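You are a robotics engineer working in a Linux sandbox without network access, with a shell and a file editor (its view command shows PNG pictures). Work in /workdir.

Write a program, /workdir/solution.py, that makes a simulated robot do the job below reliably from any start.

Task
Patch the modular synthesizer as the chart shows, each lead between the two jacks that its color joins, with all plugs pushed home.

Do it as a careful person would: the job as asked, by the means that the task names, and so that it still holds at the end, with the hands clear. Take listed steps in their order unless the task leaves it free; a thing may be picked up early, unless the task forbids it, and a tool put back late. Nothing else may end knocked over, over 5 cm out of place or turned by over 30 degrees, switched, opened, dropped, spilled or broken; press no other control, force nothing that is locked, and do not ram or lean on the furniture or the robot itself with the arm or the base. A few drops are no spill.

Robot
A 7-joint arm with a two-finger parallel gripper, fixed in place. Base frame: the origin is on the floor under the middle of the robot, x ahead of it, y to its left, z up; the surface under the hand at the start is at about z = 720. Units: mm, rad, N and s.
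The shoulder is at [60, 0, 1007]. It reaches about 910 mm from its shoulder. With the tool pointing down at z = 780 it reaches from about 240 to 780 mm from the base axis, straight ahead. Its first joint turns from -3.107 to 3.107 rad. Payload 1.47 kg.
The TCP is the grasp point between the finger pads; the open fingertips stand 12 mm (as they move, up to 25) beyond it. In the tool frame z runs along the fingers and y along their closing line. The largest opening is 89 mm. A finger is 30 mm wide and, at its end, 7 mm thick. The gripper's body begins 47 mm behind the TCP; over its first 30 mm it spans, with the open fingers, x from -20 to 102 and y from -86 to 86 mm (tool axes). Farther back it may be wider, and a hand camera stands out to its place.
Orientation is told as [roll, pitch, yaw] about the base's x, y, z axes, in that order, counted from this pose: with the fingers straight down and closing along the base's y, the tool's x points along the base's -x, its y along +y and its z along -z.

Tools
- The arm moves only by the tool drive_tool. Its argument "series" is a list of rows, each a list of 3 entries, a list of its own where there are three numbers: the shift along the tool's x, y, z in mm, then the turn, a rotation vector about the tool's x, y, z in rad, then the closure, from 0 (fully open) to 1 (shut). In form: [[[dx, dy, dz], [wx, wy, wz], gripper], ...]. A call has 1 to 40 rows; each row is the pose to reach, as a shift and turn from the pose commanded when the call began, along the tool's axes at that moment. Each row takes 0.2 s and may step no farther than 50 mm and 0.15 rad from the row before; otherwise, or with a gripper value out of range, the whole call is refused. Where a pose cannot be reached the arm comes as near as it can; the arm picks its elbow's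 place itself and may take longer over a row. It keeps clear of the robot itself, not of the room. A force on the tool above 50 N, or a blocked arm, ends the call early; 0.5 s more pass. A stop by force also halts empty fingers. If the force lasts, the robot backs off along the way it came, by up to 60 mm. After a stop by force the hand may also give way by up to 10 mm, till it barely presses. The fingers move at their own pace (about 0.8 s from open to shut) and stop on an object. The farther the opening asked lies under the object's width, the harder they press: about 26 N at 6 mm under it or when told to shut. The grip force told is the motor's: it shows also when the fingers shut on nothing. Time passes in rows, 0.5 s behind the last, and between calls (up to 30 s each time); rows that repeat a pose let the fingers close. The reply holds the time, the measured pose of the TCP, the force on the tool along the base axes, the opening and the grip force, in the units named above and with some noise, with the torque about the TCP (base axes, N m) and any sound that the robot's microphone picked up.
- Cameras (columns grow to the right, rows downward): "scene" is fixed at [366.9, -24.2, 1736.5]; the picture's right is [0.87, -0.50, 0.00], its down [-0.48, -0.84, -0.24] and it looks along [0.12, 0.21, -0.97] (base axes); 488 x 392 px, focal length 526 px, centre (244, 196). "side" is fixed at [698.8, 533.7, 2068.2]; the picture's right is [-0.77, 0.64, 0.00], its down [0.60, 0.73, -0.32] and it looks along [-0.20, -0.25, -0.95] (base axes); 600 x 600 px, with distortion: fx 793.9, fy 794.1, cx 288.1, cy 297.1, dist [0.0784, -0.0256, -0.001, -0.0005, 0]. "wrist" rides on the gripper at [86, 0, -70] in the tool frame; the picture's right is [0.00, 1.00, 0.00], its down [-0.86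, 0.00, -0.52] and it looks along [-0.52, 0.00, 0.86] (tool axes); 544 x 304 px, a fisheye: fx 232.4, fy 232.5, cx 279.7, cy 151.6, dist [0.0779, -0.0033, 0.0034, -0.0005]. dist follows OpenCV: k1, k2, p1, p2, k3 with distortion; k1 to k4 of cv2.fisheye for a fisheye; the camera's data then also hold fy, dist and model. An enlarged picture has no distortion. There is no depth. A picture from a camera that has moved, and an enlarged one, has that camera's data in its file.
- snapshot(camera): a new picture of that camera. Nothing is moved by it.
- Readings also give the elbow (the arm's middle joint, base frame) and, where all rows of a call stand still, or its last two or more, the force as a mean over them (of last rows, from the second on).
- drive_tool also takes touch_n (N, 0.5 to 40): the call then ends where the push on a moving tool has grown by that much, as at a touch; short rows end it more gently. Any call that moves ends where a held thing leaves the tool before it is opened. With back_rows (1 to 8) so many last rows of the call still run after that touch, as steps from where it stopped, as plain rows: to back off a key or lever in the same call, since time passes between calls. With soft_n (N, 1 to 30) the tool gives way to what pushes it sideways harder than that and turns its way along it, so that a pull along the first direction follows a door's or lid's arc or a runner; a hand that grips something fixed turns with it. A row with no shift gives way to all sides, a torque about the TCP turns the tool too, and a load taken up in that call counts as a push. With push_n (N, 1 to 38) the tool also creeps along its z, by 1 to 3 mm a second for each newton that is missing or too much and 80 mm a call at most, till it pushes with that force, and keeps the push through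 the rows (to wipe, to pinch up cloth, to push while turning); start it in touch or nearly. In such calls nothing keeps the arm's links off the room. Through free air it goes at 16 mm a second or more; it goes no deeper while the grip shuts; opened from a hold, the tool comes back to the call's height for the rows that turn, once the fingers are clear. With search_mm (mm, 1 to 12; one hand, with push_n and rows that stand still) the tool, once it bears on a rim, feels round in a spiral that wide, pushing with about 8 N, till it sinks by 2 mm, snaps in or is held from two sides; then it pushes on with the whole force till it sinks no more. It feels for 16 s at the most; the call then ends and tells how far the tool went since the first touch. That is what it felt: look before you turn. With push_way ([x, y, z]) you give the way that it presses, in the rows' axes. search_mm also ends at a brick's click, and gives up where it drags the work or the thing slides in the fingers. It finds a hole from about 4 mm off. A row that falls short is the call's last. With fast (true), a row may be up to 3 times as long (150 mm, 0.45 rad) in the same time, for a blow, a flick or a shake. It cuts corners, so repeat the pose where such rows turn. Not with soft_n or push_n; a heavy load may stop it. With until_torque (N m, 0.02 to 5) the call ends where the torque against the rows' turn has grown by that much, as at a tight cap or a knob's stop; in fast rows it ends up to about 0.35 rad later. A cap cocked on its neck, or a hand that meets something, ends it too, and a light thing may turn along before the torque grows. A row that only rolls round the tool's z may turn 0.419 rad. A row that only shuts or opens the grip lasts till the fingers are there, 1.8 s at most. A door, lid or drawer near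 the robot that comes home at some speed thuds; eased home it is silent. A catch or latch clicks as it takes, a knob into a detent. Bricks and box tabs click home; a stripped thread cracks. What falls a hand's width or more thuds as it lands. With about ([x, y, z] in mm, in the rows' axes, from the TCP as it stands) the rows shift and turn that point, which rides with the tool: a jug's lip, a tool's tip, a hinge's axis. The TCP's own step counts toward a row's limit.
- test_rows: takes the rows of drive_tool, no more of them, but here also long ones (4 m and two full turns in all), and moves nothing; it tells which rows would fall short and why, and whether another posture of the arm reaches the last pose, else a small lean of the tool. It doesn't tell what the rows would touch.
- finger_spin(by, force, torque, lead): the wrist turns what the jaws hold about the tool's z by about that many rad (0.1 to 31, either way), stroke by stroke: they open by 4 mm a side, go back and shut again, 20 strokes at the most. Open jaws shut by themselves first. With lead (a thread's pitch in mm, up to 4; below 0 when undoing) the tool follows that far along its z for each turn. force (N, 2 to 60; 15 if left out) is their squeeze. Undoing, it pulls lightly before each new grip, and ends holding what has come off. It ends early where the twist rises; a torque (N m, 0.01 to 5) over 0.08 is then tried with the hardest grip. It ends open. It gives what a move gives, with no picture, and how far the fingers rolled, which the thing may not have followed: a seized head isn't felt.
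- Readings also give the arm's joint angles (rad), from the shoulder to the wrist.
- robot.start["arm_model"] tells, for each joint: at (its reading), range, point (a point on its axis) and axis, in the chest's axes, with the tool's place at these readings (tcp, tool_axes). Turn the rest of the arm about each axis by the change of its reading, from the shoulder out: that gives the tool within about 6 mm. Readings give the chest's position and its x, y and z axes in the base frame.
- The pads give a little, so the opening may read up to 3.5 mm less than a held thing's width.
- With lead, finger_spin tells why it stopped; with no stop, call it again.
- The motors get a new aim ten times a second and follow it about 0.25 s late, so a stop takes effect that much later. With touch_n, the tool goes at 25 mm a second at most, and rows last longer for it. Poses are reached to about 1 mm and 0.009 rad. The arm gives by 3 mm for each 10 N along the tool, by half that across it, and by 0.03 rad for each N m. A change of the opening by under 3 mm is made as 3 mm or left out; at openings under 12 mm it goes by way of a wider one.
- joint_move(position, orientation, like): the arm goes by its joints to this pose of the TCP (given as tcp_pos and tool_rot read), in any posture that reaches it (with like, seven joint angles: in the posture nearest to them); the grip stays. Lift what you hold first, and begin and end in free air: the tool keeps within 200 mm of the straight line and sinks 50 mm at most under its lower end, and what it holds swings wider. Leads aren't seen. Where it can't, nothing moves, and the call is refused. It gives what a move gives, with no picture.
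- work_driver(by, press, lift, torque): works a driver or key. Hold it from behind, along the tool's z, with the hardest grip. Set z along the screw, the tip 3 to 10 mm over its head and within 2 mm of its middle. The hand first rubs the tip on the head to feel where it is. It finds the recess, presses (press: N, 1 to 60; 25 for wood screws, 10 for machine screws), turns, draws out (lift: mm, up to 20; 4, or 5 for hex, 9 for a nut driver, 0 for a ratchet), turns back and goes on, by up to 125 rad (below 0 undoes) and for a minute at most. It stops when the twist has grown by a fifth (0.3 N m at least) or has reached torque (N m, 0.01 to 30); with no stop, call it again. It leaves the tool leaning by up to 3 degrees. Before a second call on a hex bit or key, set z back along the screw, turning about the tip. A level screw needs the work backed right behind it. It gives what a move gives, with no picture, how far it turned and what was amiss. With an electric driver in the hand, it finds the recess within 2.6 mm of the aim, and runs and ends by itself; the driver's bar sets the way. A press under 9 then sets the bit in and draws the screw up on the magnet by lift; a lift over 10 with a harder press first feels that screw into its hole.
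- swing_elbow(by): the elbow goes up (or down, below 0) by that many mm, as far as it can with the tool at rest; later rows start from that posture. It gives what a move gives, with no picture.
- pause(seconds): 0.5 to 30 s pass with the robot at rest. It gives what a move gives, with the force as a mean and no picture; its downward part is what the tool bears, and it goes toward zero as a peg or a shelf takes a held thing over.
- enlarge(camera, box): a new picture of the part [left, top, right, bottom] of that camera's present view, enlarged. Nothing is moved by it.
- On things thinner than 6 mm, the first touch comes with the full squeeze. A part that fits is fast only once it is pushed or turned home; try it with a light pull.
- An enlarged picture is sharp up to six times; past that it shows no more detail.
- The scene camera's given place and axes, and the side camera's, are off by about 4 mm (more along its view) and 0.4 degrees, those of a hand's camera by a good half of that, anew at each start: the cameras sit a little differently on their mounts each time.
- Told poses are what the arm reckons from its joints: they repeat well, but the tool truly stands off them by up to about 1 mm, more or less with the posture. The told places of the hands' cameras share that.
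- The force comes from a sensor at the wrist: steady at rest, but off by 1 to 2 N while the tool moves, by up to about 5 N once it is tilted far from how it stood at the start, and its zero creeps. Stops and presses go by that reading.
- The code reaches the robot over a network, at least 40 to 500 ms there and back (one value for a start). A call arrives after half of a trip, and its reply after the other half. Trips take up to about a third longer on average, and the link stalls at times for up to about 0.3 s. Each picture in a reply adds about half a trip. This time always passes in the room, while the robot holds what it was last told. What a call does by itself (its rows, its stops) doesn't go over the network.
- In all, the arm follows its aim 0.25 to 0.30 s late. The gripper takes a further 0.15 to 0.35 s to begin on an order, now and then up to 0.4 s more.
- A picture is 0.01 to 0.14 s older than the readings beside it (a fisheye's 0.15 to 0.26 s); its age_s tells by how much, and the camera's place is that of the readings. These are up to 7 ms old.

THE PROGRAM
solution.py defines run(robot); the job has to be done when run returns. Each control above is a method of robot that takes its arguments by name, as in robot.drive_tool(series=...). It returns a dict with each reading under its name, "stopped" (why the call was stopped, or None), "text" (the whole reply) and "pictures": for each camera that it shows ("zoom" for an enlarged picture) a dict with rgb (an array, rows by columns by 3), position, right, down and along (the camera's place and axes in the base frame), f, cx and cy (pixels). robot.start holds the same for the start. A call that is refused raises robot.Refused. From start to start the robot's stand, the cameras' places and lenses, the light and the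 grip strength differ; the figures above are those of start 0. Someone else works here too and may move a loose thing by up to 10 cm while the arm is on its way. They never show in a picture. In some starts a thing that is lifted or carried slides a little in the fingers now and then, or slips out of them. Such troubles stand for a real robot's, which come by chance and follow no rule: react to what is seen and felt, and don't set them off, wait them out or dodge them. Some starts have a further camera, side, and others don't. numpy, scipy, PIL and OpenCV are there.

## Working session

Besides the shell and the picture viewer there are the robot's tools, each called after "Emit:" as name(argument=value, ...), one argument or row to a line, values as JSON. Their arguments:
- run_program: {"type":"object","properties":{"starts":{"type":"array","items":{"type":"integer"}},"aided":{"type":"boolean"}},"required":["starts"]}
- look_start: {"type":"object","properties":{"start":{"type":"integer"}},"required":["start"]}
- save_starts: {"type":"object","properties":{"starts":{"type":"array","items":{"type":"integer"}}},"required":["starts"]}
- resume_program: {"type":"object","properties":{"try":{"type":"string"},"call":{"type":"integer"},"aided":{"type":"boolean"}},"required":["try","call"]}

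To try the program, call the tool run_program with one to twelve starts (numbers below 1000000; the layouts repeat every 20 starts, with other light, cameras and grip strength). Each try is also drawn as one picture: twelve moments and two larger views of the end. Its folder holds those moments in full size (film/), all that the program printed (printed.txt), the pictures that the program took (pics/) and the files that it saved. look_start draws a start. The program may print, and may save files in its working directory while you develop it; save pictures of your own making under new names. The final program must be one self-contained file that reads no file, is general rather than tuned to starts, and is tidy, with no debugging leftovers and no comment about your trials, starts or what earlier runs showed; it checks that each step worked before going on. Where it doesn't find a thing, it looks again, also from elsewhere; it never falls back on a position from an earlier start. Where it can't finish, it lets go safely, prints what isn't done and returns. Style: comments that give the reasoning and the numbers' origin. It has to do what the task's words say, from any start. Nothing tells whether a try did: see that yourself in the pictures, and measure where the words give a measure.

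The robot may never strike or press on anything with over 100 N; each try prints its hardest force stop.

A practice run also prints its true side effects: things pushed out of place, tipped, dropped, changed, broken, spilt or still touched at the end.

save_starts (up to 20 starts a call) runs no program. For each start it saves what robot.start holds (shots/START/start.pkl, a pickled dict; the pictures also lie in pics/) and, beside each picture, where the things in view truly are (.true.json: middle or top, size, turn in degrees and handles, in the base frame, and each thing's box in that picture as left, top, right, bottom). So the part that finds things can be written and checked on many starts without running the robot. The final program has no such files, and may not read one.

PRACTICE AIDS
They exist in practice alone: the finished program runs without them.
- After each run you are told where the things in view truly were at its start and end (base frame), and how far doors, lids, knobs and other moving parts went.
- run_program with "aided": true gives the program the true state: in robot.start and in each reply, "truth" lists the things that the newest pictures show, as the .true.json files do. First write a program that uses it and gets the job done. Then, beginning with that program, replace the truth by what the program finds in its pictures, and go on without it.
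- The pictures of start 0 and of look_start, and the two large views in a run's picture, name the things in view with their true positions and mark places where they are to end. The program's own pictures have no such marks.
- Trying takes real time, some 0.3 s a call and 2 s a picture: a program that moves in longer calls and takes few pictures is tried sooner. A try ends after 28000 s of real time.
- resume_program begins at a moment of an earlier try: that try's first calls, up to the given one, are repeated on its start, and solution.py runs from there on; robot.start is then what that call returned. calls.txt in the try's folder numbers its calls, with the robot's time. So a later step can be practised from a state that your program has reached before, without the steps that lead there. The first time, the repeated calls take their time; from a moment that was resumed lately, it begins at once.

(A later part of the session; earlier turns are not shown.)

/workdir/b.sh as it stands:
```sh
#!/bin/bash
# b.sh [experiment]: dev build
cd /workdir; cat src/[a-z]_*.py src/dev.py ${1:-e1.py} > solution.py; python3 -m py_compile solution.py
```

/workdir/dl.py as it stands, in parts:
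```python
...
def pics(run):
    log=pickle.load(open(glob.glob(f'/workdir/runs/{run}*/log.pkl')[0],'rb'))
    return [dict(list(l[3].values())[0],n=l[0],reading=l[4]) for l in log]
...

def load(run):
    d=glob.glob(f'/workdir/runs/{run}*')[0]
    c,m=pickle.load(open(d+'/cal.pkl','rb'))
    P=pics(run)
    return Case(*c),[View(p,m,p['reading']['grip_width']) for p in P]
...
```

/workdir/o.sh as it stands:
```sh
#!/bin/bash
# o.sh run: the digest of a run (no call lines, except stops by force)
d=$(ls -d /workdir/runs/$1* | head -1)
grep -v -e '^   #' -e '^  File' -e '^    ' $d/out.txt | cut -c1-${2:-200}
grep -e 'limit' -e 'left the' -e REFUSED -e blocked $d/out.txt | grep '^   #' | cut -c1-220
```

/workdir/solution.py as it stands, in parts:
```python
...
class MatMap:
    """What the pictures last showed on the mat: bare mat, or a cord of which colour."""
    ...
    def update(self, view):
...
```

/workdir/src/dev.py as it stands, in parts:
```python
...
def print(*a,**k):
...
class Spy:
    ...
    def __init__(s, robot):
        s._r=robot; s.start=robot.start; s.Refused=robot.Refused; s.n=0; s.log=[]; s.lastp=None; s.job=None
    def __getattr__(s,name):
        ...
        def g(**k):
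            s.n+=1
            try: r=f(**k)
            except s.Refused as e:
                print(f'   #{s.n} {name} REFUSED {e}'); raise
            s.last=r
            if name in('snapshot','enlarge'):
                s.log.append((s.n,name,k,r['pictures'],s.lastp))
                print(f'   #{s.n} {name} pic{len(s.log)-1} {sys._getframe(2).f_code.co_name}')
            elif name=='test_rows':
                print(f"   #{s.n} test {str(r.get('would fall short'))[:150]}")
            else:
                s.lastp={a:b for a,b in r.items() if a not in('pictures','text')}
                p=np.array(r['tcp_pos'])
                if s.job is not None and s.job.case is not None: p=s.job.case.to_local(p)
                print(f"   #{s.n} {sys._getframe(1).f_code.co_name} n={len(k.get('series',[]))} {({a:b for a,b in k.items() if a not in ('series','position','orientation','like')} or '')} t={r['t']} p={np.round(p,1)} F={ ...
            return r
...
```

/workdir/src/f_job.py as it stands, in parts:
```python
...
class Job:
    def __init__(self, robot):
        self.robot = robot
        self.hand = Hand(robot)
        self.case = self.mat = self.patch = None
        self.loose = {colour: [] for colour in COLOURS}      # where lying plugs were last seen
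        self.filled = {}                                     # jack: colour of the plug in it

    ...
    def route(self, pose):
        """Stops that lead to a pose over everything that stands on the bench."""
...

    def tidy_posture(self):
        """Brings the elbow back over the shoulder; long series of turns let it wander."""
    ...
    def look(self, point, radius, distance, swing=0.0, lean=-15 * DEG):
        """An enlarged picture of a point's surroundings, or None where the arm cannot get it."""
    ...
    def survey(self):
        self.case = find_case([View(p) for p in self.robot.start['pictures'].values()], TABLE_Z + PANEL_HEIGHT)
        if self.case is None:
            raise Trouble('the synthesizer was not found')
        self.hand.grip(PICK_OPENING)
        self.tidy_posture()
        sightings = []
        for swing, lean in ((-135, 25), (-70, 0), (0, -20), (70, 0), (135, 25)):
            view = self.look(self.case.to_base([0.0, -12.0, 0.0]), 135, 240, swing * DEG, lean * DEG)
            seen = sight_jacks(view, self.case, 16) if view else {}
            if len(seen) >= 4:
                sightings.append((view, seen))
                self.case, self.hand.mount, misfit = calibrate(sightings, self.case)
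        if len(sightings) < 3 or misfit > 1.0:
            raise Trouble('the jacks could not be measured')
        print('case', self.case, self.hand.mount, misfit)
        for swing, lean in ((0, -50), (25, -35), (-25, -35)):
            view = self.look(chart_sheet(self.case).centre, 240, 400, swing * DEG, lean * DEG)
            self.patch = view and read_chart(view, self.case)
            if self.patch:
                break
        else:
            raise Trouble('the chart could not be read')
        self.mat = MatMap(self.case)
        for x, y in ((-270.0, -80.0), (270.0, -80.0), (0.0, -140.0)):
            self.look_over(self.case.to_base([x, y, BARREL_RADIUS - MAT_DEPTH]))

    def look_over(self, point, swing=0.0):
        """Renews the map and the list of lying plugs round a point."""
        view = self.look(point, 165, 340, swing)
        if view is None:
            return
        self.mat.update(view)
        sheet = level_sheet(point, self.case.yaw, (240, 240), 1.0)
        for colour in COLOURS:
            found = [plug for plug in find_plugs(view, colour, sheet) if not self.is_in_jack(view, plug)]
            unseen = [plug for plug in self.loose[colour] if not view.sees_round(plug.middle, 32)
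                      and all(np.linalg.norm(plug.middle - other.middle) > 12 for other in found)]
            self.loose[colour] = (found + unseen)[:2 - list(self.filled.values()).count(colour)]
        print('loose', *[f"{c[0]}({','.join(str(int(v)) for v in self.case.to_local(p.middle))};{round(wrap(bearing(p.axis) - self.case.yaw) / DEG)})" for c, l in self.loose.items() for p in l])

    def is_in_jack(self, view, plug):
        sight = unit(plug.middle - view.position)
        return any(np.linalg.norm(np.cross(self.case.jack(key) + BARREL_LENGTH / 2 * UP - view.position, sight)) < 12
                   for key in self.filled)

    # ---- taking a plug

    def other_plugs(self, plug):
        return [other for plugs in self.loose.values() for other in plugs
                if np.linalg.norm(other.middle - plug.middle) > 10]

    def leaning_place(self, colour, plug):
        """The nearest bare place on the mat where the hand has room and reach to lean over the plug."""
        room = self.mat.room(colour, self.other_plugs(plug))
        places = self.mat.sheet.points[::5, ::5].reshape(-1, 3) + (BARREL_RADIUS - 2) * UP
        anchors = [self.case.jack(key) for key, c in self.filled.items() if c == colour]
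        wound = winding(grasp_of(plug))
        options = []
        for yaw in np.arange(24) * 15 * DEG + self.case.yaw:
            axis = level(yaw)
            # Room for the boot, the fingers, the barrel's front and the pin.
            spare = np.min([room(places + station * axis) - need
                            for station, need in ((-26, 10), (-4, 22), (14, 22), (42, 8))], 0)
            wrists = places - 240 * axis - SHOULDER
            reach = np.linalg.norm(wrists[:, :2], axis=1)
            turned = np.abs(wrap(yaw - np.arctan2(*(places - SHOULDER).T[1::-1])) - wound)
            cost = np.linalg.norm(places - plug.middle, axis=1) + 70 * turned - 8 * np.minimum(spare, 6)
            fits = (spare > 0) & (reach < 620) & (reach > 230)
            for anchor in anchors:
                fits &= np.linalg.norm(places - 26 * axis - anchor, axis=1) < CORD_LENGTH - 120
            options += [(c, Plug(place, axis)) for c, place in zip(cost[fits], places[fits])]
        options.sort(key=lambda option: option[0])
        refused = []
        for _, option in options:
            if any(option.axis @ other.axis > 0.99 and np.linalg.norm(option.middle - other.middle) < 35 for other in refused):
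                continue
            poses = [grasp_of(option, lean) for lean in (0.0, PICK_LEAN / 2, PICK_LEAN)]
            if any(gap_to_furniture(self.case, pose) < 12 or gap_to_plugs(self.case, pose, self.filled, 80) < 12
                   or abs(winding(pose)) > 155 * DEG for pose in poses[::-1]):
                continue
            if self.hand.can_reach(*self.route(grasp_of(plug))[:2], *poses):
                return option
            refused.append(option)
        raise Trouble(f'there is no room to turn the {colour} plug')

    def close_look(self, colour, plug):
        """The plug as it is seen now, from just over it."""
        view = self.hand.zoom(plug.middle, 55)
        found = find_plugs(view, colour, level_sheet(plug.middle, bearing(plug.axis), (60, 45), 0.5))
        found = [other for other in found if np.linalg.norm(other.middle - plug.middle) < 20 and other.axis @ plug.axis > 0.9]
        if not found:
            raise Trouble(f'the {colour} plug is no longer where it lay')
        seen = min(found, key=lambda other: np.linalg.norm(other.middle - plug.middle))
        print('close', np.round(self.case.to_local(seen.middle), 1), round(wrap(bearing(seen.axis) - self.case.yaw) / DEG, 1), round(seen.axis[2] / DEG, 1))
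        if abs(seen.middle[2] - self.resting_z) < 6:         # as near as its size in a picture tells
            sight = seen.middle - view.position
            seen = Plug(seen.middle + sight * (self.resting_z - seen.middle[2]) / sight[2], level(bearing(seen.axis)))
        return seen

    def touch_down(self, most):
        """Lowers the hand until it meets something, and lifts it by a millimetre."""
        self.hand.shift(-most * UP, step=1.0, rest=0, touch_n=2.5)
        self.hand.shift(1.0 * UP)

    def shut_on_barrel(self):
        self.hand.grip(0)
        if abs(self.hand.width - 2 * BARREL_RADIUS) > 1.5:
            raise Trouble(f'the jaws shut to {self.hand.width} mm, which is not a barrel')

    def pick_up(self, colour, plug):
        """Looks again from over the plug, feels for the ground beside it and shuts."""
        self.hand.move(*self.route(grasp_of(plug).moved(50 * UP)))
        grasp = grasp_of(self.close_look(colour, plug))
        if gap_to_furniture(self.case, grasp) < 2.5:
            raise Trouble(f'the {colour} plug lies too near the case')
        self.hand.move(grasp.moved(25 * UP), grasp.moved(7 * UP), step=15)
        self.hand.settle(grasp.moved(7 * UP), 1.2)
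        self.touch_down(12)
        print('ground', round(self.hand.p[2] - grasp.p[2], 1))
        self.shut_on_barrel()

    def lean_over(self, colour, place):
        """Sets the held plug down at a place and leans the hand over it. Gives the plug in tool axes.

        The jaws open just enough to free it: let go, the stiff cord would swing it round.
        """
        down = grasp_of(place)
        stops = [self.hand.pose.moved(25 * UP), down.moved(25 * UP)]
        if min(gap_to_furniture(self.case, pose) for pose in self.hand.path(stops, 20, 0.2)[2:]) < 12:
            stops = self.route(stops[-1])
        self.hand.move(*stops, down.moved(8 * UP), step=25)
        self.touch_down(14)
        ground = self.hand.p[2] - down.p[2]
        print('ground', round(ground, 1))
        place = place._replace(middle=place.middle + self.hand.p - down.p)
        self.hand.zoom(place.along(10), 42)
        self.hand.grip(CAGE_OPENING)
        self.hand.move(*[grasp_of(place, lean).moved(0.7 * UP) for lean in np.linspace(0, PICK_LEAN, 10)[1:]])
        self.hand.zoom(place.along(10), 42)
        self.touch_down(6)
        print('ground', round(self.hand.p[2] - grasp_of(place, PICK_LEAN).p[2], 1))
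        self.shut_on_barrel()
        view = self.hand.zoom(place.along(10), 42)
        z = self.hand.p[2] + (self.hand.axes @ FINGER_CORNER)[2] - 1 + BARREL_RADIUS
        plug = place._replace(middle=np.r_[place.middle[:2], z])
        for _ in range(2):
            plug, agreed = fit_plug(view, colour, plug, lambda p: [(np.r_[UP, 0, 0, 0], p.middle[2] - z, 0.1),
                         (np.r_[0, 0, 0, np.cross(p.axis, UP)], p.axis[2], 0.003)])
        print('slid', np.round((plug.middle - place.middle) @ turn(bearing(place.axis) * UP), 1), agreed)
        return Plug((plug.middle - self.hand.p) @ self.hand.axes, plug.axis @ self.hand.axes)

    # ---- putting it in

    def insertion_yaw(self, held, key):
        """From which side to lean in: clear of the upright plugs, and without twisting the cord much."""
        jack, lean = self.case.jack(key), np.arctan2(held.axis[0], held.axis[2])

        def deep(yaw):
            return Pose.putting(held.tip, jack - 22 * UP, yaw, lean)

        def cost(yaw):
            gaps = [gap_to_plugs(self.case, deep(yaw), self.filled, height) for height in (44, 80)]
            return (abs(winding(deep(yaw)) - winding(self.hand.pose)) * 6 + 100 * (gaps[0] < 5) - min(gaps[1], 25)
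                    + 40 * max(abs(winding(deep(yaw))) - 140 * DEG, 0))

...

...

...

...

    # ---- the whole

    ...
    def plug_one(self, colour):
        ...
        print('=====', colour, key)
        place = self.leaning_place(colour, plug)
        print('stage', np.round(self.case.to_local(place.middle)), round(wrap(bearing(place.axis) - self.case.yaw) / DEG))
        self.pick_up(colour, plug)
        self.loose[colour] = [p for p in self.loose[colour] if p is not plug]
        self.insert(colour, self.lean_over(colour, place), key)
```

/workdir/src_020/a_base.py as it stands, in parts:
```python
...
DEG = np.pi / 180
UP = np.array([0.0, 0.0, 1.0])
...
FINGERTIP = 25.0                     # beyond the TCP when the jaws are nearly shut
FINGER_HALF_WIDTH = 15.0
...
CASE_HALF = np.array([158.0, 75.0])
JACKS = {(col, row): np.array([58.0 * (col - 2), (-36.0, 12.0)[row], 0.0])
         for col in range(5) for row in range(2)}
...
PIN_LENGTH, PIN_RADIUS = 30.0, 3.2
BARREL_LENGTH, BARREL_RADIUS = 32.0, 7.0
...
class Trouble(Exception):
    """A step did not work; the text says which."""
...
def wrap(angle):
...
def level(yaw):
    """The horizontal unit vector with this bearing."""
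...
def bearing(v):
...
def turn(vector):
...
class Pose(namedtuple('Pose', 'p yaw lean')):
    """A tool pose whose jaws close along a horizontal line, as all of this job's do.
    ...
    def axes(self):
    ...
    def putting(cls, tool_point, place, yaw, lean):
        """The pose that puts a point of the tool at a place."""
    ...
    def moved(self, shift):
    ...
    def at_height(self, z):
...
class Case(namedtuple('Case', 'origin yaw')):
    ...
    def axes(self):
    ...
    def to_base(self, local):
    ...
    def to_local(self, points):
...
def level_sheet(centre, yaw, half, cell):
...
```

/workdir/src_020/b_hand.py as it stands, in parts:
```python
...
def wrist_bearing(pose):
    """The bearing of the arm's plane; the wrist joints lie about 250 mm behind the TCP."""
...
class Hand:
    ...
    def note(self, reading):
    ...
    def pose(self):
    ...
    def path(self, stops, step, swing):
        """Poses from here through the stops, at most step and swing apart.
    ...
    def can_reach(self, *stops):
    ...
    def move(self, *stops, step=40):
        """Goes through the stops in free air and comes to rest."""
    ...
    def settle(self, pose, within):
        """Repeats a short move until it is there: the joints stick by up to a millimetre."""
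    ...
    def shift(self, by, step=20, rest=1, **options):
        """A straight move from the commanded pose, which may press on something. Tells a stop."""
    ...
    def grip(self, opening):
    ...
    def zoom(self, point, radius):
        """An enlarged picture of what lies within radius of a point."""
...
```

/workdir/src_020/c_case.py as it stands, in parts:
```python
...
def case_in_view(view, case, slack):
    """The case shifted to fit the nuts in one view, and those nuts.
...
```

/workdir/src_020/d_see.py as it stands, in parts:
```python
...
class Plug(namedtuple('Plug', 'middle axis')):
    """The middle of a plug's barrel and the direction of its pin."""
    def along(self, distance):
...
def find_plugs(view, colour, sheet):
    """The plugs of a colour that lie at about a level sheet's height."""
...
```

```bash
cd /workdir && cat > src/e_plan.py <<'E'
# ---------------------------------------------------------------- grasps and room

# A lying plug has to end upright, but the arm cannot reach it with a flat hand. So it is taken
# from above near its pin, and its boot is lowered on the case's edge: that swings it pin-down
# between the pads.
PICK_OPENING = 25.0                  # over 5 mm of play on each side of a barrel
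PICK_AHEAD = 13.0                    # the fingers' middle, ahead of the barrel's
FINGER_END = np.array([0.0, 0.0, FINGERTIP])
SWING_LEAN = -20 * DEG               # keeps the swung pin 10 mm over the mat
SWUNG = Plug(np.array([-2.8, 0.0, 7.6]), np.array([np.sin(23 * DEG), 0.0, np.cos(23 * DEG)]))
CRUISE = 135.0                       # TCP over the panel; upright cords arch to about 90


def slab(xs, half_width, z):
    """Points across the hand at one place along the tool's z."""
    return [(x, y, z) for x in np.linspace(*xs, 4) for y in np.linspace(-half_width, half_width, 2 + int(half_width / 9))]


def finger_outline(z):
    """How far a finger or its link stands outside the pad's face, as the hand's camera shows it."""
    return np.interp(z, [-45, -37, -25, -15, 7, 10], [44, 29, 17, 17, 12, 7])


# Fingers and links, the camera and the wrist, in tool axes, with the jaws at PICK_OPENING.
HAND_POINTS = np.vstack(
    [slab((-15, 15) if z > -15 else (-20, 20), PICK_OPENING / 2 + finger_outline(z), z) for z in np.arange(25, -80, -6)]
    + [slab((20, 102), 30, z) for z in (-58, -80, -100)]
    + [slab((-46, 46), 46, z) for z in np.arange(-80, -261, -20)])


def grasp_of(plug):
    """The grasp from above, with the camera on the pin's side and the fingertips on the ground."""
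    return Pose.putting(FINGER_END, plug.along(PICK_AHEAD) - BARREL_RADIUS * UP, bearing(plug.axis), 0.0)


def swing_pose(case, end, y):
    """The fingertips 8 mm over an end of the case, and 2.5 mm outside it."""
    return Pose.putting(FINGER_END + [-FINGER_HALF_WIDTH - 2.5, 0.0, 8.0], case.to_base([end * 157.0, y, -1.0]),
                        bearing(end * case.axes[:, 0]), SWING_LEAN)


def winding(pose):
    """About how far the last joint is turned from the middle of its range."""
    return wrap(pose.yaw - wrist_bearing(pose))


def gap_to_plugs(case, pose, jacks, height):
    """The least distance from the hand to what stands this high in these jacks."""
    points = case.to_local(pose.p + HAND_POINTS @ pose.axes.T)
    points[:, 2] = np.maximum(points[:, 2] - height, 0)
    return min([np.linalg.norm(points - JACKS[key], axis=1).min() - BARREL_RADIUS for key in jacks], default=np.inf)


def gap_to_furniture(case, pose):
    """The least distance from the hand to the case, to its row of knobs or to the chart."""
    x, y, z = case.to_local(pose.p + HAND_POINTS @ pose.axes.T).T
    before_chart = (216 - y) * np.cos(30 * DEG) + (z - 68) * np.sin(30 * DEG)
    outside = ([np.abs(x) - CASE_HALF[0], np.abs(y) - CASE_HALF[1], z],
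               [np.abs(x) - 125, np.abs(y - 38) - 9, z - 10],
               [np.abs(x) - 220, before_chart, z - 205])
    return np.linalg.norm(np.maximum(outside, 0), axis=1).min()


E
python3 - <<'E'
s=open('/workdir/src/f_job.py').read()
s=s.replace("self.case = self.mat = self.patch = None","self.case = self.patch = None").replace("        self.mat = MatMap(self.case)\n","").replace("        self.mat.update(view)\n","").replace("Renews the map and the list","Renews the list")
a=s.index('    # ---- taking a plug'); b=s.index('    # ---- the whole')
s=s[:a]+'''    # ---- taking a plug

    def close_look(self, colour, plug):
        """The plug as it is seen now, from just over it."""
        view = self.hand.zoom(plug.middle, 55)
        found = find_plugs(view, colour, level_sheet(plug.middle, bearing(plug.axis), (60, 45), 0.5))
        found = [other for other in found if np.linalg.norm(other.middle - plug.middle) < 20 and other.axis @ plug.axis > 0.9]
        if not found:
            raise Trouble(f'the {colour} plug is no longer where it lay')
        seen = min(found, key=lambda other: np.linalg.norm(other.middle - plug.middle))
        print('close', np.round(self.case.to_local(seen.middle), 1), round(wrap(bearing(seen.axis) - self.case.yaw) / DEG, 1), round(seen.axis[2] / DEG, 1))
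        if abs(seen.middle[2] - self.resting_z) < 6:         # as near as its size in a picture tells
            sight = seen.middle - view.position
            seen = Plug(seen.middle + sight * (self.resting_z - seen.middle[2]) / sight[2], level(bearing(seen.axis)))
        return seen

    def pick_up(self, colour, plug):
        """Looks again from over the plug, feels for the ground beside it and shuts."""
        self.hand.move(*self.route(grasp_of(plug).moved(55 * UP - 20 * plug.axis)))
        grasp = grasp_of(self.close_look(colour, plug))
        if gap_to_furniture(self.case, grasp) < 2.5:
            raise Trouble(f'the {colour} plug lies too near the case')
        self.hand.move(grasp.moved(25 * UP), grasp.moved(7 * UP), step=15)
        self.hand.settle(grasp.moved(7 * UP), 1.0)
        self.hand.shift(-12 * UP, step=1.0, rest=0, touch_n=2.5)
        print('ground', round(self.hand.p[2] - grasp.p[2], 1))
        self.hand.shift(1.0 * UP)
        self.hand.grip(0)
        if abs(self.hand.width - 2 * BARREL_RADIUS) > 1.5:
            raise Trouble(f'the jaws shut to {self.hand.width} mm, which is not a barrel')
        self.dev('picked', colour)

    def swing_down(self, colour):
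        """Swings the held plug pin-down on the nearer end of the case."""
        here = self.hand.pose
        start = min((swing_pose(self.case, end, -55.0) for end in (-1, 1)),
                    key=lambda pose: np.linalg.norm(pose.p - here.p) + 60 * abs(winding(pose) - winding(here)))
        over = start.moved(25 * UP)
        stops = [here.at_height(max(over.p[2], here.p[2] + 30)), over]
        if min(gap_to_plugs(self.case, pose, self.filled, 70) for pose in self.hand.path(stops, 20, 0.3)) < 5:
            stops = self.route(over)
        self.hand.move(*stops, start, step=25)
        self.hand.settle(start, 0.7)
        # One call there and back, since under load the hand stands off its commanded pose.
        rows = [[[0.0, 0.0, z], [0.0, 0.0, 0.0], 1.0] for z in [*np.arange(4, 41, 2.0), 40, 32, 24, 12, 0, 0]]
        stopped = self.hand.note(self.robot.drive_tool(series=rows))
        if stopped:
            raise Trouble(f'the {colour} plug did not swing down ({stopped})')
        self.dev('swung', colour)

    # ---- putting it in

    def insertion_yaw(self, held, key):
        """From which side to lean in: clear of the upright plugs, and without twisting the cord much."""
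        jack, lean = self.case.jack(key), np.arctan2(held.axis[0], held.axis[2])

        def deep(yaw):
            return Pose.putting(held.tip, jack - 14 * UP, yaw, lean)

        def cost(yaw):
            gaps = [gap_to_plugs(self.case, deep(yaw), self.filled, height) for height in (44, 80)]
            return (abs(winding(deep(yaw)) - winding(self.hand.pose)) * 10 + 100 * (gaps[0] < 4) - min(gaps[1], 15)
                    + 40 * max(abs(winding(deep(yaw))) - 140 * DEG, 0))

        for yaw in sorted(self.case.yaw + np.arange(0, 360, 15) * DEG, key=cost):
            upright = Pose.putting(FINGER_END, jack + BARREL_LENGTH * UP, yaw, 0.0)
            if self.hand.can_reach(*self.route(deep(yaw).moved(100 * UP)), deep(yaw), upright):
                return yaw
        raise Trouble(f'jack {key} is out of reach')

    def insert(self, colour, key):
        held = SWUNG
        jack, lean = self.case.jack(key), np.arctan2(held.axis[0], held.axis[2])
        yaw = self.insertion_yaw(held, key)
        print('yaw', round(wrap(yaw - self.case.yaw) / DEG))

        def over(height):
            return Pose.putting(held.tip, jack + height * UP, yaw, lean)

        self.hand.move(*self.route(over(110)), over(25), step=30)
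        self.dev('hover', colour)
        view = self.hand.zoom(jack + 35 * UP, 75)
        near, seen = case_in_view(view, self.case, 8)
        print('nut', key in seen, len(seen), np.round(near.origin - self.case.origin, 2))
        jack = near.jack(key)
        self.hand.move(over(5), step=10)
        self.hand.settle(over(5), 0.7)
        down = (-UP @ self.hand.axes).tolist()

        def depth(label):
            tip = self.hand.p + self.hand.axes @ held.tip - jack
            print(label, np.round(tip @ turn(yaw * UP), 1), round(self.hand.pose.lean / DEG, 1))
            return -tip[2]

        self.hand.shift(-19 * UP, step=1.0, rest=0, touch_n=3)
        if depth('touch') < 8:
            self.dev('touch', colour)
            self.hand.shift(np.zeros(3), rest=5, push_n=6, soft_n=1, push_way=down)
            if depth('soft') < 6:
                self.hand.shift(np.zeros(3), rest=2, push_n=8, search_mm=7, push_way=down)
                print(self.hand.reading['text'][-400:])
                if depth('search') < 6:
                    raise Trouble('no entry')
        shoulder = jack + (PIN_LENGTH + BARREL_LENGTH - depth('in')) * UP
        self.dev('in', colour)
        self.hand.grip(PICK_OPENING)
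        self.filled[key] = colour
        self.push_home(key, shoulder, yaw)

    def push_home(self, key, shoulder, yaw):
        """Shuts on the boot and presses on the barrel's shoulder: the pads' friction gives only 20 N."""
        for rise in (3, 8, 13):
            self.hand.move(Pose.putting(FINGER_END, shoulder + rise * UP, yaw, 0.0), step=10)
            self.hand.grip(0)
            if self.hand.width < 11:
                break
            self.hand.grip(PICK_OPENING)
        self.dev('boot', self.filled[key])
        home = False
        for force in (24, 38):
            # Giving way sideways matters: a side load binds the pin.
            self.hand.shift(np.zeros(3), rest=15, push_n=force, soft_n=1)
            left = self.hand.p[2] - FINGERTIP - BARREL_LENGTH - self.case.origin[2]
            home = 'snap' in str(self.hand.reading.get('heard', ''))
            print('push', force, round(left, 1), self.hand.width, self.hand.reading.get('heard'))
            if home:
                break
        self.hand.shift(np.zeros(3), rest=8, push_n=2, soft_n=1)
        self.hand.grip(PICK_OPENING)
        self.hand.shift(70 * UP)
        self.dev('home' if home else 'NOT HOME', self.filled[key])

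'''+s[b:]
a=s.index("        place = self.leaning_place")
s=s[:a]+'''        self.pick_up(colour, plug)
        self.loose[colour] = [p for p in self.loose[colour] if p is not plug]
        self.swing_down(colour)
        self.insert(colour, key)
'''
open('/workdir/src/f_job.py','w').write(s)
d=open('/workdir/src/dev.py').read()
d=d.replace("s.log.append((s.n,name,k,r['pictures'],s.lastp))","s.log.append((s.n,name,k,r['pictures'],dict(s.lastp or {},truth=r.get('truth'),label=getattr(s,'label',None) or sys._getframe(2).f_code.co_name))); s.label=None")
d+='''
def _dev(job,label,colour):
    hand=job.hand; robot=job.robot
    robot.label=label+' '+colour
    hand.zoom(hand.p+hand.axes@[3,0,14],47)
    for t in robot.last.get('truth',[]):
        if colour in t['name'] and 'plug' in t['name']:
            m=(np.array(t['centre'])-hand.p)@hand.axes
            if np.linalg.norm(m)<(50 if label not in('home','NOT HOME') else 135): print('  T',label,np.round(m,1),'tilt',t.get('tilt'),'lean',round(hand.pose.lean/DEG),'z',t['centre'][2])
Job.dev=_dev
'''
open('/workdir/src/dev.py','w').write(d)
E
cat > e1.py <<'E'
def body(robot):
    job=Job(robot); robot.job=job
    job.survey()
    for colour in ['white','blue','green','yellow','red']:
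        for _ in range(2):
            job.plug_one(colour)
            job.tidy_posture()
            robot.label='overview'
            job.look(job.case.to_base([0,-20,0]),240,360)
E
./b.sh
```

```text
(no output)
```

Emit:
run_program(
  starts=[0,1,2],
  aided=true,
)

```text
start 0: the program crashed; ended at 96 s after 56 calls; force stops 0; side effects: ps white lead b is still touched; picture: runs/023_start0/film.png
truly, at the start (base frame, mm): red patch lead middle [268.0, 522.0, 732.0]; red patch plug middle [154.0, 441.0, 737.0], turned -45.0 degrees; red patch plug middle [186.0, 409.0, 737.0], turned -45.0 degrees; yellow patch lead middle [734.0, 56.0, 732.0]; yellow patch plug middle [621.0, -26.0, 737.0], turned -45.0 degrees; yellow patch plug middle [653.0, -58.0, 737.0], turned -45.0 degrees; green patch lead middle [335.0, 455.0, 732.0]; green patch plug middle [222.0, 374.0, 737.0], turned -45.0 degrees; green patch plug middle [254.0, 342.0, 737.0], turned -45.0 degrees; blue patch lead middle [667.0, 123.0, 732.0]; blue patch plug middle [554.0, 41.0, 737.0], turned -45.0 degrees; blue patch plug middle [586.0, 10.0, 737.0], turned -45.0 degrees; white patch lead middle [415.0, 156.0, 732.0]; white patch plug middle [302.0, 237.0, 737.0], turned -145.0 degrees; white patch plug middle [334.0, 269.0, 737.0], turned 62.0 degrees; modular synthesizer case middle [488.0, 276.0, 759.0], turned -45.0 degrees
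truly, at the end (base frame, mm): red patch lead middle [268.0, 522.0, 732.0]; red patch plug middle [154.0, 441.0, 737.0], turned -45.0 degrees; red patch plug middle [186.0, 409.0, 737.0], turned -45.0 degrees; yellow patch lead middle [734.0, 56.0, 732.0]; yellow patch plug middle [621.0, -26.0, 737.0], turned -45.0 degrees; yellow patch plug middle [653.0, -58.0, 737.0], turned -45.0 degrees; green patch lead middle [335.0, 455.0, 732.0]; green patch plug middle [222.0, 374.0, 737.0], turned -45.0 degrees; green patch plug middle [254.0, 342.0, 737.0], turned -45.0 degrees; blue patch lead middle [667.0, 123.0, 732.0]; blue patch plug middle [554.0, 41.0, 737.0], turned -45.0 degrees; blue patch plug middle [586.0, 10.0, 737.0], turned -45.0 degrees; white patch lead middle [466.0, 153.0, 781.0]; white patch plug middle [297.0, 228.0, 737.0], turned 64.0 degrees; white patch plug middle [500.0, 215.0, 815.0], turned -55.0 degrees; modular synthesizer case middle [488.0, 276.0, 759.0], turned -45.0 degrees
~^^^^^
  File "solution.py", line 983, in body
    job.plug_one(colour)
    ~~~~~~~~~~~~^^^^^^^^
  File "solution.py", line 928, in plug_one
    self.insert(colour, key)
    ~~~~~~~~~~~^^^^^^^^^^^^^
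  File "solution.py", line 871, in insert
    raise Trouble('no entry')
<run_path>.Trouble: no entry

Traceback (most recent call last):
  File "solution.py", line 966, in run
    pickle.dump(spy.log,open('log.pkl','wb'))
    ~~~~~~~~~~~^^^^^^^^^^^^^^^^^^^^^^^^^^^^^^
AttributeError: Can't get local object 'Spy.__getattr__.<locals>.g'

start 1: the program crashed; ended at 257 s after 135 calls; force stops 0; side effects: ps blue lead b is still touched; ps white lead is still touched; picture: runs/023_start1/film.png
truly, at the start (base frame, mm): red patch lead middle [197.0, 663.0, 732.0]; red patch plug middle [84.0, 582.0, 737.0], turned -45.0 degrees; red patch plug middle [116.0, 550.0, 737.0], turned -45.0 degrees; yellow patch lead middle [664.0, 197.0, 732.0]; yellow patch plug middle [551.0, 115.0, 737.0], turned -45.0 degrees; yellow patch plug middle [582.0, 84.0, 737.0], turned -45.0 degrees; green patch lead middle [264.0, 596.0, 732.0]; green patch plug middle [151.0, 515.0, 737.0], turned -45.0 degrees; green patch plug middle [183.0, 483.0, 737.0], turned -45.0 degrees; blue patch lead middle [596.0, 264.0, 732.0]; blue patch plug middle [483.0, 183.0, 737.0], turned -45.0 degrees; blue patch plug middle [515.0, 151.0, 737.0], turned -45.0 degrees; white patch lead middle [345.0, 298.0, 732.0]; white patch plug middle [232.0, 379.0, 737.0], turned -145.0 degrees; white patch plug middle [263.0, 410.0, 737.0], turned 62.0 degrees; modular synthesizer case middle [417.0, 417.0, 759.0], turned -45.0 degrees
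truly, at the end (base frame, mm): red patch lead middle [197.0, 663.0, 732.0]; red patch plug middle [84.0, 582.0, 737.0], turned -45.0 degrees; red patch plug middle [116.0, 550.0, 737.0], turned -45.0 degrees; yellow patch lead middle [664.0, 197.0, 732.0]; yellow patch plug middle [551.0, 116.0, 737.0], turned -45.0 degrees; yellow patch plug middle [582.0, 84.0, 737.0], turned -45.0 degrees; green patch lead middle [264.0, 596.0, 732.0]; green patch plug middle [151.0, 515.0, 737.0], turned -45.0 degrees; green patch plug middle [183.0, 483.0, 737.0], turned -45.0 degrees; blue patch lead middle [541.0, 321.0, 781.0]; blue patch plug middle [478.0, 189.0, 737.0], turned -27.0 degrees; blue patch plug middle [468.0, 313.0, 815.0], turned 10.0 degrees; white patch lead middle [457.0, 307.0, 831.0]; white patch plug middle [499.0, 344.0, 788.0], turned -78.0 degrees; white patch plug middle [433.0, 351.0, 786.0], turned -72.0 degrees; modular synthesizer case middle [417.0, 417.0, 759.0], turned -45.0 degrees
~^^^^^
  File "solution.py", line 983, in body
    job.plug_one(colour)
    ~~~~~~~~~~~~^^^^^^^^
  File "solution.py", line 928, in plug_one
    self.insert(colour, key)
    ~~~~~~~~~~~^^^^^^^^^^^^^
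  File "solution.py", line 871, in insert
    raise Trouble('no entry')
<run_path>.Trouble: no entry

Traceback (most recent call last):
  File "solution.py", line 966, in run
    pickle.dump(spy.log,open('log.pkl','wb'))
    ~~~~~~~~~~~^^^^^^^^^^^^^^^^^^^^^^^^^^^^^^
AttributeError: Can't get local object 'Spy.__getattr__.<locals>.g'

start 2: the program crashed; ended at 102 s after 56 calls; force stops 0; side effects: ps white lead b is still touched; picture: runs/023_start2/film.png
truly, at the start (base frame, mm): red patch lead middle [303.0, 699.0, 732.0]; red patch plug middle [190.0, 618.0, 737.0], turned -45.0 degrees; red patch plug middle [222.0, 586.0, 737.0], turned -45.0 degrees; yellow patch lead middle [770.0, 232.0, 732.0]; yellow patch plug middle [657.0, 151.0, 737.0], turned -45.0 degrees; yellow patch plug middle [688.0, 119.0, 737.0], turned -45.0 degrees; green patch lead middle [370.0, 632.0, 732.0]; green patch plug middle [257.0, 551.0, 737.0], turned -45.0 degrees; green patch plug middle [289.0, 519.0, 737.0], turned -45.0 degrees; blue patch lead middle [702.0, 299.0, 732.0]; blue patch plug middle [589.0, 218.0, 737.0], turned -45.0 degrees; blue patch plug middle [621.0, 186.0, 737.0], turned -45.0 degrees; white patch lead middle [451.0, 333.0, 732.0]; white patch plug middle [338.0, 414.0, 737.0], turned -145.0 degrees; white patch plug middle [370.0, 446.0, 737.0], turned 62.0 degrees; modular synthesizer case middle [523.0, 452.0, 759.0], turned -45.0 degrees
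truly, at the end (base frame, mm): red patch lead middle [303.0, 699.0, 732.0]; red patch plug middle [190.0, 618.0, 737.0], turned -45.0 degrees; red patch plug middle [222.0, 586.0, 737.0], turned -45.0 degrees; yellow patch lead middle [770.0, 232.0, 732.0]; yellow patch plug middle [657.0, 151.0, 737.0], turned -45.0 degrees; yellow patch plug middle [688.0, 119.0, 737.0], turned -45.0 degrees; green patch lead middle [370.0, 632.0, 732.0]; green patch plug middle [257.0, 550.0, 737.0], turned -45.0 degrees; green patch plug middle [289.0, 519.0, 737.0], turned -45.0 degrees; blue patch lead middle [702.0, 299.0, 732.0]; blue patch plug middle [589.0, 218.0, 737.0], turned -45.0 degrees; blue patch plug middle [621.0, 186.0, 737.0], turned -45.0 degrees; white patch lead middle [502.0, 328.0, 781.0]; white patch plug middle [332.0, 404.0, 737.0], turned 63.0 degrees; white patch plug middle [537.0, 392.0, 814.0], turned -55.0 degrees; modular synthesizer case middle [523.0, 452.0, 759.0], turned -45.0 degrees
~^^^^^
  File "solution.py", line 983, in body
    job.plug_one(colour)
    ~~~~~~~~~~~~^^^^^^^^
  File "solution.py", line 928, in plug_one
    self.insert(colour, key)
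    ~~~~~~~~~~~^^^^^^^^^^^^^
  File "solution.py", line 871, in insert
    raise Trouble('no entry')
<run_path>.Trouble: no entry

Traceback (most recent call last):
  File "solution.py", line 966, in run
    pickle.dump(spy.log,open('log.pkl','wb'))
    ~~~~~~~~~~~^^^^^^^^^^^^^^^^^^^^^^^^^^^^^^
AttributeError: Can't get local object 'Spy.__getattr__.<locals>.g'
```

```bash
cd /workdir; for s in 0 1 2; do ./o.sh 023_start$s 170 | grep -v -e ^loose -e ^case | tr '\n' '|' | sed 's/=====/\n==/g; s/  */ /g'; echo; done
```

```text
== white (3, 0)|close [ -94.1 -113. -42.3] 179.9 0.7|ground -1.0| T picked [-1.8 0.2 19. ] tilt 90 lean 0 z 737.0| T swung [-0.3 0.5 14.7] tilt 60 lean -20 z 803.0|yaw -180| T hover [-0.9 0.5 15.1] tilt 17 lean 23 z 845.0|nut True 2 [-0.04 0.56 0.41]|touch [-0.4 -0.2 -5.8] 23.2| T touch [-0.3 0.4 13.8] tilt 17 lean 23 z 815.0|soft [-0.4 -0.2 -5.8] 23.3|37, 7.11]|ft_torque: [-0.16, 0.13, 0.01]|grip_width: 13.7|gripper_force: 25.7|joint angles: [0.696, 0.246, -0.106, 2.21, -0.59, 0.707, -1.309]|elbow: [157.0, 73.9, 1278.0]|joints allow a turn about the tool's z of: [5.411, -1.745]|the tool went since the first touch: [-3.8, 5.6, -0.1]|chest position: [-0.2, -0.1, 1007.0]|chest axes: [[1.0, 0.0, 0.0002], [0.0, 1.0, 0.0001], [-0.0002, -0.0001, 1.0]]|search [ 6.8 -0.8 -5.7] 23.0|Traceback (most recent call last):|<run_path>.Trouble: no entry||

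== white (3, 0)|close [ -94.3 -112.9 -42.6] 179.8 0.4|ground 0.1| T picked [ -2.8 -45.2 19. ] tilt 90 lean 0 z 737.0| T picked [-2.8 0.1 19. ] tilt 90 lean 0 z 737.0| T swung [-1.5 -0.2 13.9] tilt 57 lean -20 z 802.0|yaw -180| T hover [-1.1 -0.6 14. ] tilt 15 lean 23 z 844.0|nut True 2 [ 0.7 -0.11 0.17]|touch [-0.1 0.6 -4.4] 23.0| T touch [-1.1 -0.2 14.2] tilt 15 lean 23 z 815.0|soft [-0.1 0.5 -4.4] 23.0|0.374, 0.141, 2.021, -0.602, 0.881, -1.044]|elbow: [167.1, 112.0, 1261.0]|joints allow a turn about the tool's z of: [4.887, -2.094]|the tool went since the first touch: [4.4, -6.0, -5.4]|chest position: [0.1, -0.1, 1007.0]|chest axes: [[1.0, 0.0, 0.0], [0.0, 1.0, 0.0], [0.0, 0.0, 1.0]]|stopped in row 3: it sank and bears again, or is held from two sides; the commanded pose is now the measured one|search [-7.4 0.9 -9.8] 23.1|in [-7.4 0.9 -9.8] 23.1| T in [-1.8 -0.1 14. ] tilt 15 lean 23 z 810.0|push 24 1.0 8.1 snap| T home [ -4. 2.1 121.2] tilt 1 lean 0 z 786.0|
== white (4, 1)|close [ -92.3 -162.6 -43.9] -173.3 -1.8|ground 0.2| T picked [-3.2 0.5 19.2] tilt 90 lean 0 z 737.0| T swung [-1.4 0.2 14.5] tilt 59 lean -20 z 802.0|yaw 135| T hover [-2.5 0.5 15.1] tilt 20 lean 23 z 844.0|nut True 3 [ 0.73 -0.82 0.2 ]|touch [ 0.2 -0.7 -5.1] 22.6| T touch [-2.3 -0.2 15. ] tilt 21 lean 23 z 814.0|soft [ 0.2 -0.6 -5.1] 22.6|.39]|ft_torque: [-0.04, 0.09, -0.03]|grip_width: 13.5|gripper_force: 27.7|joint angles: [1.019, 0.735, -0.344, 1.454, -0.086, 1.276, -0.806]|elbow: [197.0, 188.9, 1191.1]|joints allow a turn about the tool's z of: [4.363, -2.443]|the tool went since the first touch: [-1.0, -8.1, -4.7]|chest position: [-0.1, -0.2, 1007.0]|chest axes: [[1.0, 0.0, 0.0002], [0.0, 1.0, 0.0001], [-0.0002, -0.0001, 1.0]]|search [-9.4 1. -9.5] 24.3|in [-9.4 1. -9.5] 24.3| T in [-2.1 0.2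 14.6] tilt 20 lean 24 z 810.0|push 24 27.1 6.8 None|push 38 21.6 8.1 None| T NOT HOME [ 12.7 3.7 115.9] tilt 11 lean 11 z 810.0|
== blue (4, 0)|close [ 257.2 -109. -43.7] -90.1 -1.2|ground 0.4| T picked [-1.5 45.1 19.2] tilt 90 lean 0 z 737.0| T picked [-1.5 -0.2 19.1] tilt 90 lean 0 z 737.0| T swung [ 0.9 0.3 14. ] tilt 56 lean -20 z 802.0|yaw -30| T hover [ 0.3 -0.3 14.4] tilt 13 lean 23 z 844.0|nut True 1 [-0.32 0.27 0.01]|touch [ 0.2 0.9 -3.4] 23.2| T touch [ 0.5 0.7 14.4] tilt 13 lean 23 z 815.0|soft [ 0.2 0.9 -3.4] 23.3|0.61, 7.35]|ft_torque: [-0.22, 0.12, -0.01]|grip_width: 13.5|gripper_force: 27.8|joint angles: [0.386, 0.3, 0.152, 2.143, 0.564, 0.674, 1.398]|elbow: [183.0, 59.0, 1271.9]|joints allow a turn about the tool's z of: [1.745, -5.585]|the tool went since the first touch: [-5.7, 3.4, -1.1]|chest position: [-0.3, -0.4, 1007.1]|chest axes: [[1.0, 0.0, 0.0002], [0.0, 1.0, 0.0002], [-0.0002, -0.0002, 1.0]]|search [-4.3 -4.3 -4.8] 22.8|Traceback (most recent call last):|<run_path>.Trouble: no entry||

== white (3, 0)|close [ -94.3 -113.3 -42.6] 179.9 -0.0|ground 0.2| T picked [-3.3 0.5 19.1] tilt 90 lean 0 z 737.0| T swung [-1.2 0.5 14.3] tilt 61 lean -20 z 802.0|yaw -180| T hover [-1.2 -0.4 14.5] tilt 21 lean 23 z 844.0|nut True 2 [0.19 0.35 0.04]|touch [ 0.5 -0. -5.3] 22.8| T touch [-1.4 -0.1 14.6] tilt 21 lean 23 z 814.0|soft [ 0.5 -0.4 -5.3] 22.7|.8, 8.25]|ft_torque: [-0.01, 0.11, 0.03]|grip_width: 13.6|gripper_force: 27.8|joint angles: [0.817, 0.665, 0.009, 1.545, -0.48, 1.009, -1.255]|elbow: [212.0, 161.9, 1205.0]|joints allow a turn about the tool's z of: [5.061, -1.92]|the tool went since the first touch: [-3.5, 5.8, -0.1]|chest position: [-0.2, -0.1, 1007.0]|chest axes: [[1.0, 0.0, 0.0002], [0.0, 1.0, 0.0002], [-0.0002, -0.0002, 1.0]]|search [ 7.2 -1.5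 -5.3] 22.7|Traceback (most recent call last):|<run_path>.Trouble: no entry||
```

```bash
cd /workdir && python3 - <<'E'
s=open('src/f_job.py').read()
a=s.index("        # One call there and back"); b=s.index("        self.dev('swung'")
s=s[:a]+'''        # The boot pushes the arm out by 5 mm, so the way down slants in, and is then made good.
        x, _, z = start.axes.T
        self.hand.shift(16 * z, step=2.5, rest=0)
        self.hand.shift(24 * z - 4 * x, step=2.0)
        for _ in range(3):
            miss = start.p + 40 * z - self.hand.p
            print('miss', np.round(miss @ start.axes, 1), np.round(self.hand.force @ start.axes, 1))
            if abs(miss @ x) < 0.8:
                break
            self.hand.shift(np.clip(miss @ x, -3, 3) * x + np.clip(miss @ z, -2, 2) * z, step=1.5)
        self.hand.shift(10 * x, step=5, rest=0)
        self.hand.shift(-45 * z, step=15)
'''+s[b:]
s=s.replace("        held = SWUNG\n","        held = self.true_held or SWUNG\n")
s=s.replace("""        view = self.hand.zoom(jack + 35 * UP, 75)
""","""        held = self.true_held or SWUNG
        lean = np.arctan2(held.axis[0], held.axis[2])
        view = self.hand.zoom(jack + 35 * UP, 75)
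""")
s=s.replace("print(self.hand.reading['text'][-400:])","pass")
open('src/f_job.py','w').write(s)
d=open('src/dev.py').read()
d=d.replace("s.job=None","s.job=None; s.label=None").replace("getattr(s,'label',None)","s.label")
d=d.replace("    robot.label=label+' '+colour\n","    robot.label=label+' '+colour; job.true_held=None\n")
d=d.replace("""            if np.linalg.norm(m)<(50 if label not in('home','NOT HOME') else 135): print('  T',label,np.round(m,1),'tilt',t.get('tilt'),'lean',round(hand.pose.lean/DEG),'z',t['centre'][2])
""","""            if label in('home','NOT HOME'):
                if np.hypot(*m[:2])<30: print('T',label,t['centre'][2],'tilt',t['tilt'])
            elif np.linalg.norm(m)<40:
                lean=hand.pose.lean/DEG
                ang=min((lean+t['tilt'],lean-t['tilt']),key=lambda a:abs(a-job.guess)) if label!='picked' else 90
                if label=='swung': ang=lean+t['tilt']
                job.guess=ang
                print(f"T {label} ({m[0]:.1f},{m[2]:.1f}) {ang:.0f}")
                ax=np.array([np.sin(ang*DEG),0,np.cos(ang*DEG)])
                job.true_held=Plug(m*[1,0,1]-10*ax,ax)
""")
d=d.replace("Job.dev=_dev","Job.dev=_dev; Job.guess=23")
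open('src/dev.py','w').write(d)
E
cat > o2.sh <<'E'
#!/bin/bash
# o2.sh run [starts]: one line per plug
r=$1; shift
for d in $(ls -d /workdir/runs/${r}_start*); do
 s=${d##*start}; if [ -n "$1" ] && [[ ! " $* " =~ " $s " ]]; then continue; fi
 echo "--- $s"; /workdir/o.sh ${r}_start$s 170 | grep -v -e ^loose -e ^case | tr '\n' '|' | sed 's/=====/\n==/g; s/  */ /g; s/\[ /[/g; s/ \]/]/g'; echo; done
E
chmod +x o2.sh; sed -i 's#runs/$1\* | head -1)#runs/$1 2>/dev/null || ls -d /workdir/runs/$1* | head -1)#' o.sh
sed -i "s#d=glob.glob(f'/workdir/runs/{run}\*')\[0\]#d=rdir(run)#; s#open(glob.glob(f'/workdir/runs/{run}\*/log.pkl')\[0\],'rb')#open(rdir(run)+'/log.pkl','rb')#" dl.py; echo "
def rdir(run): return sorted(glob.glob(f'/workdir/runs/{run}*'),key=len)[0]" >> dl.py
./b.sh
```

```text
(no output)
```

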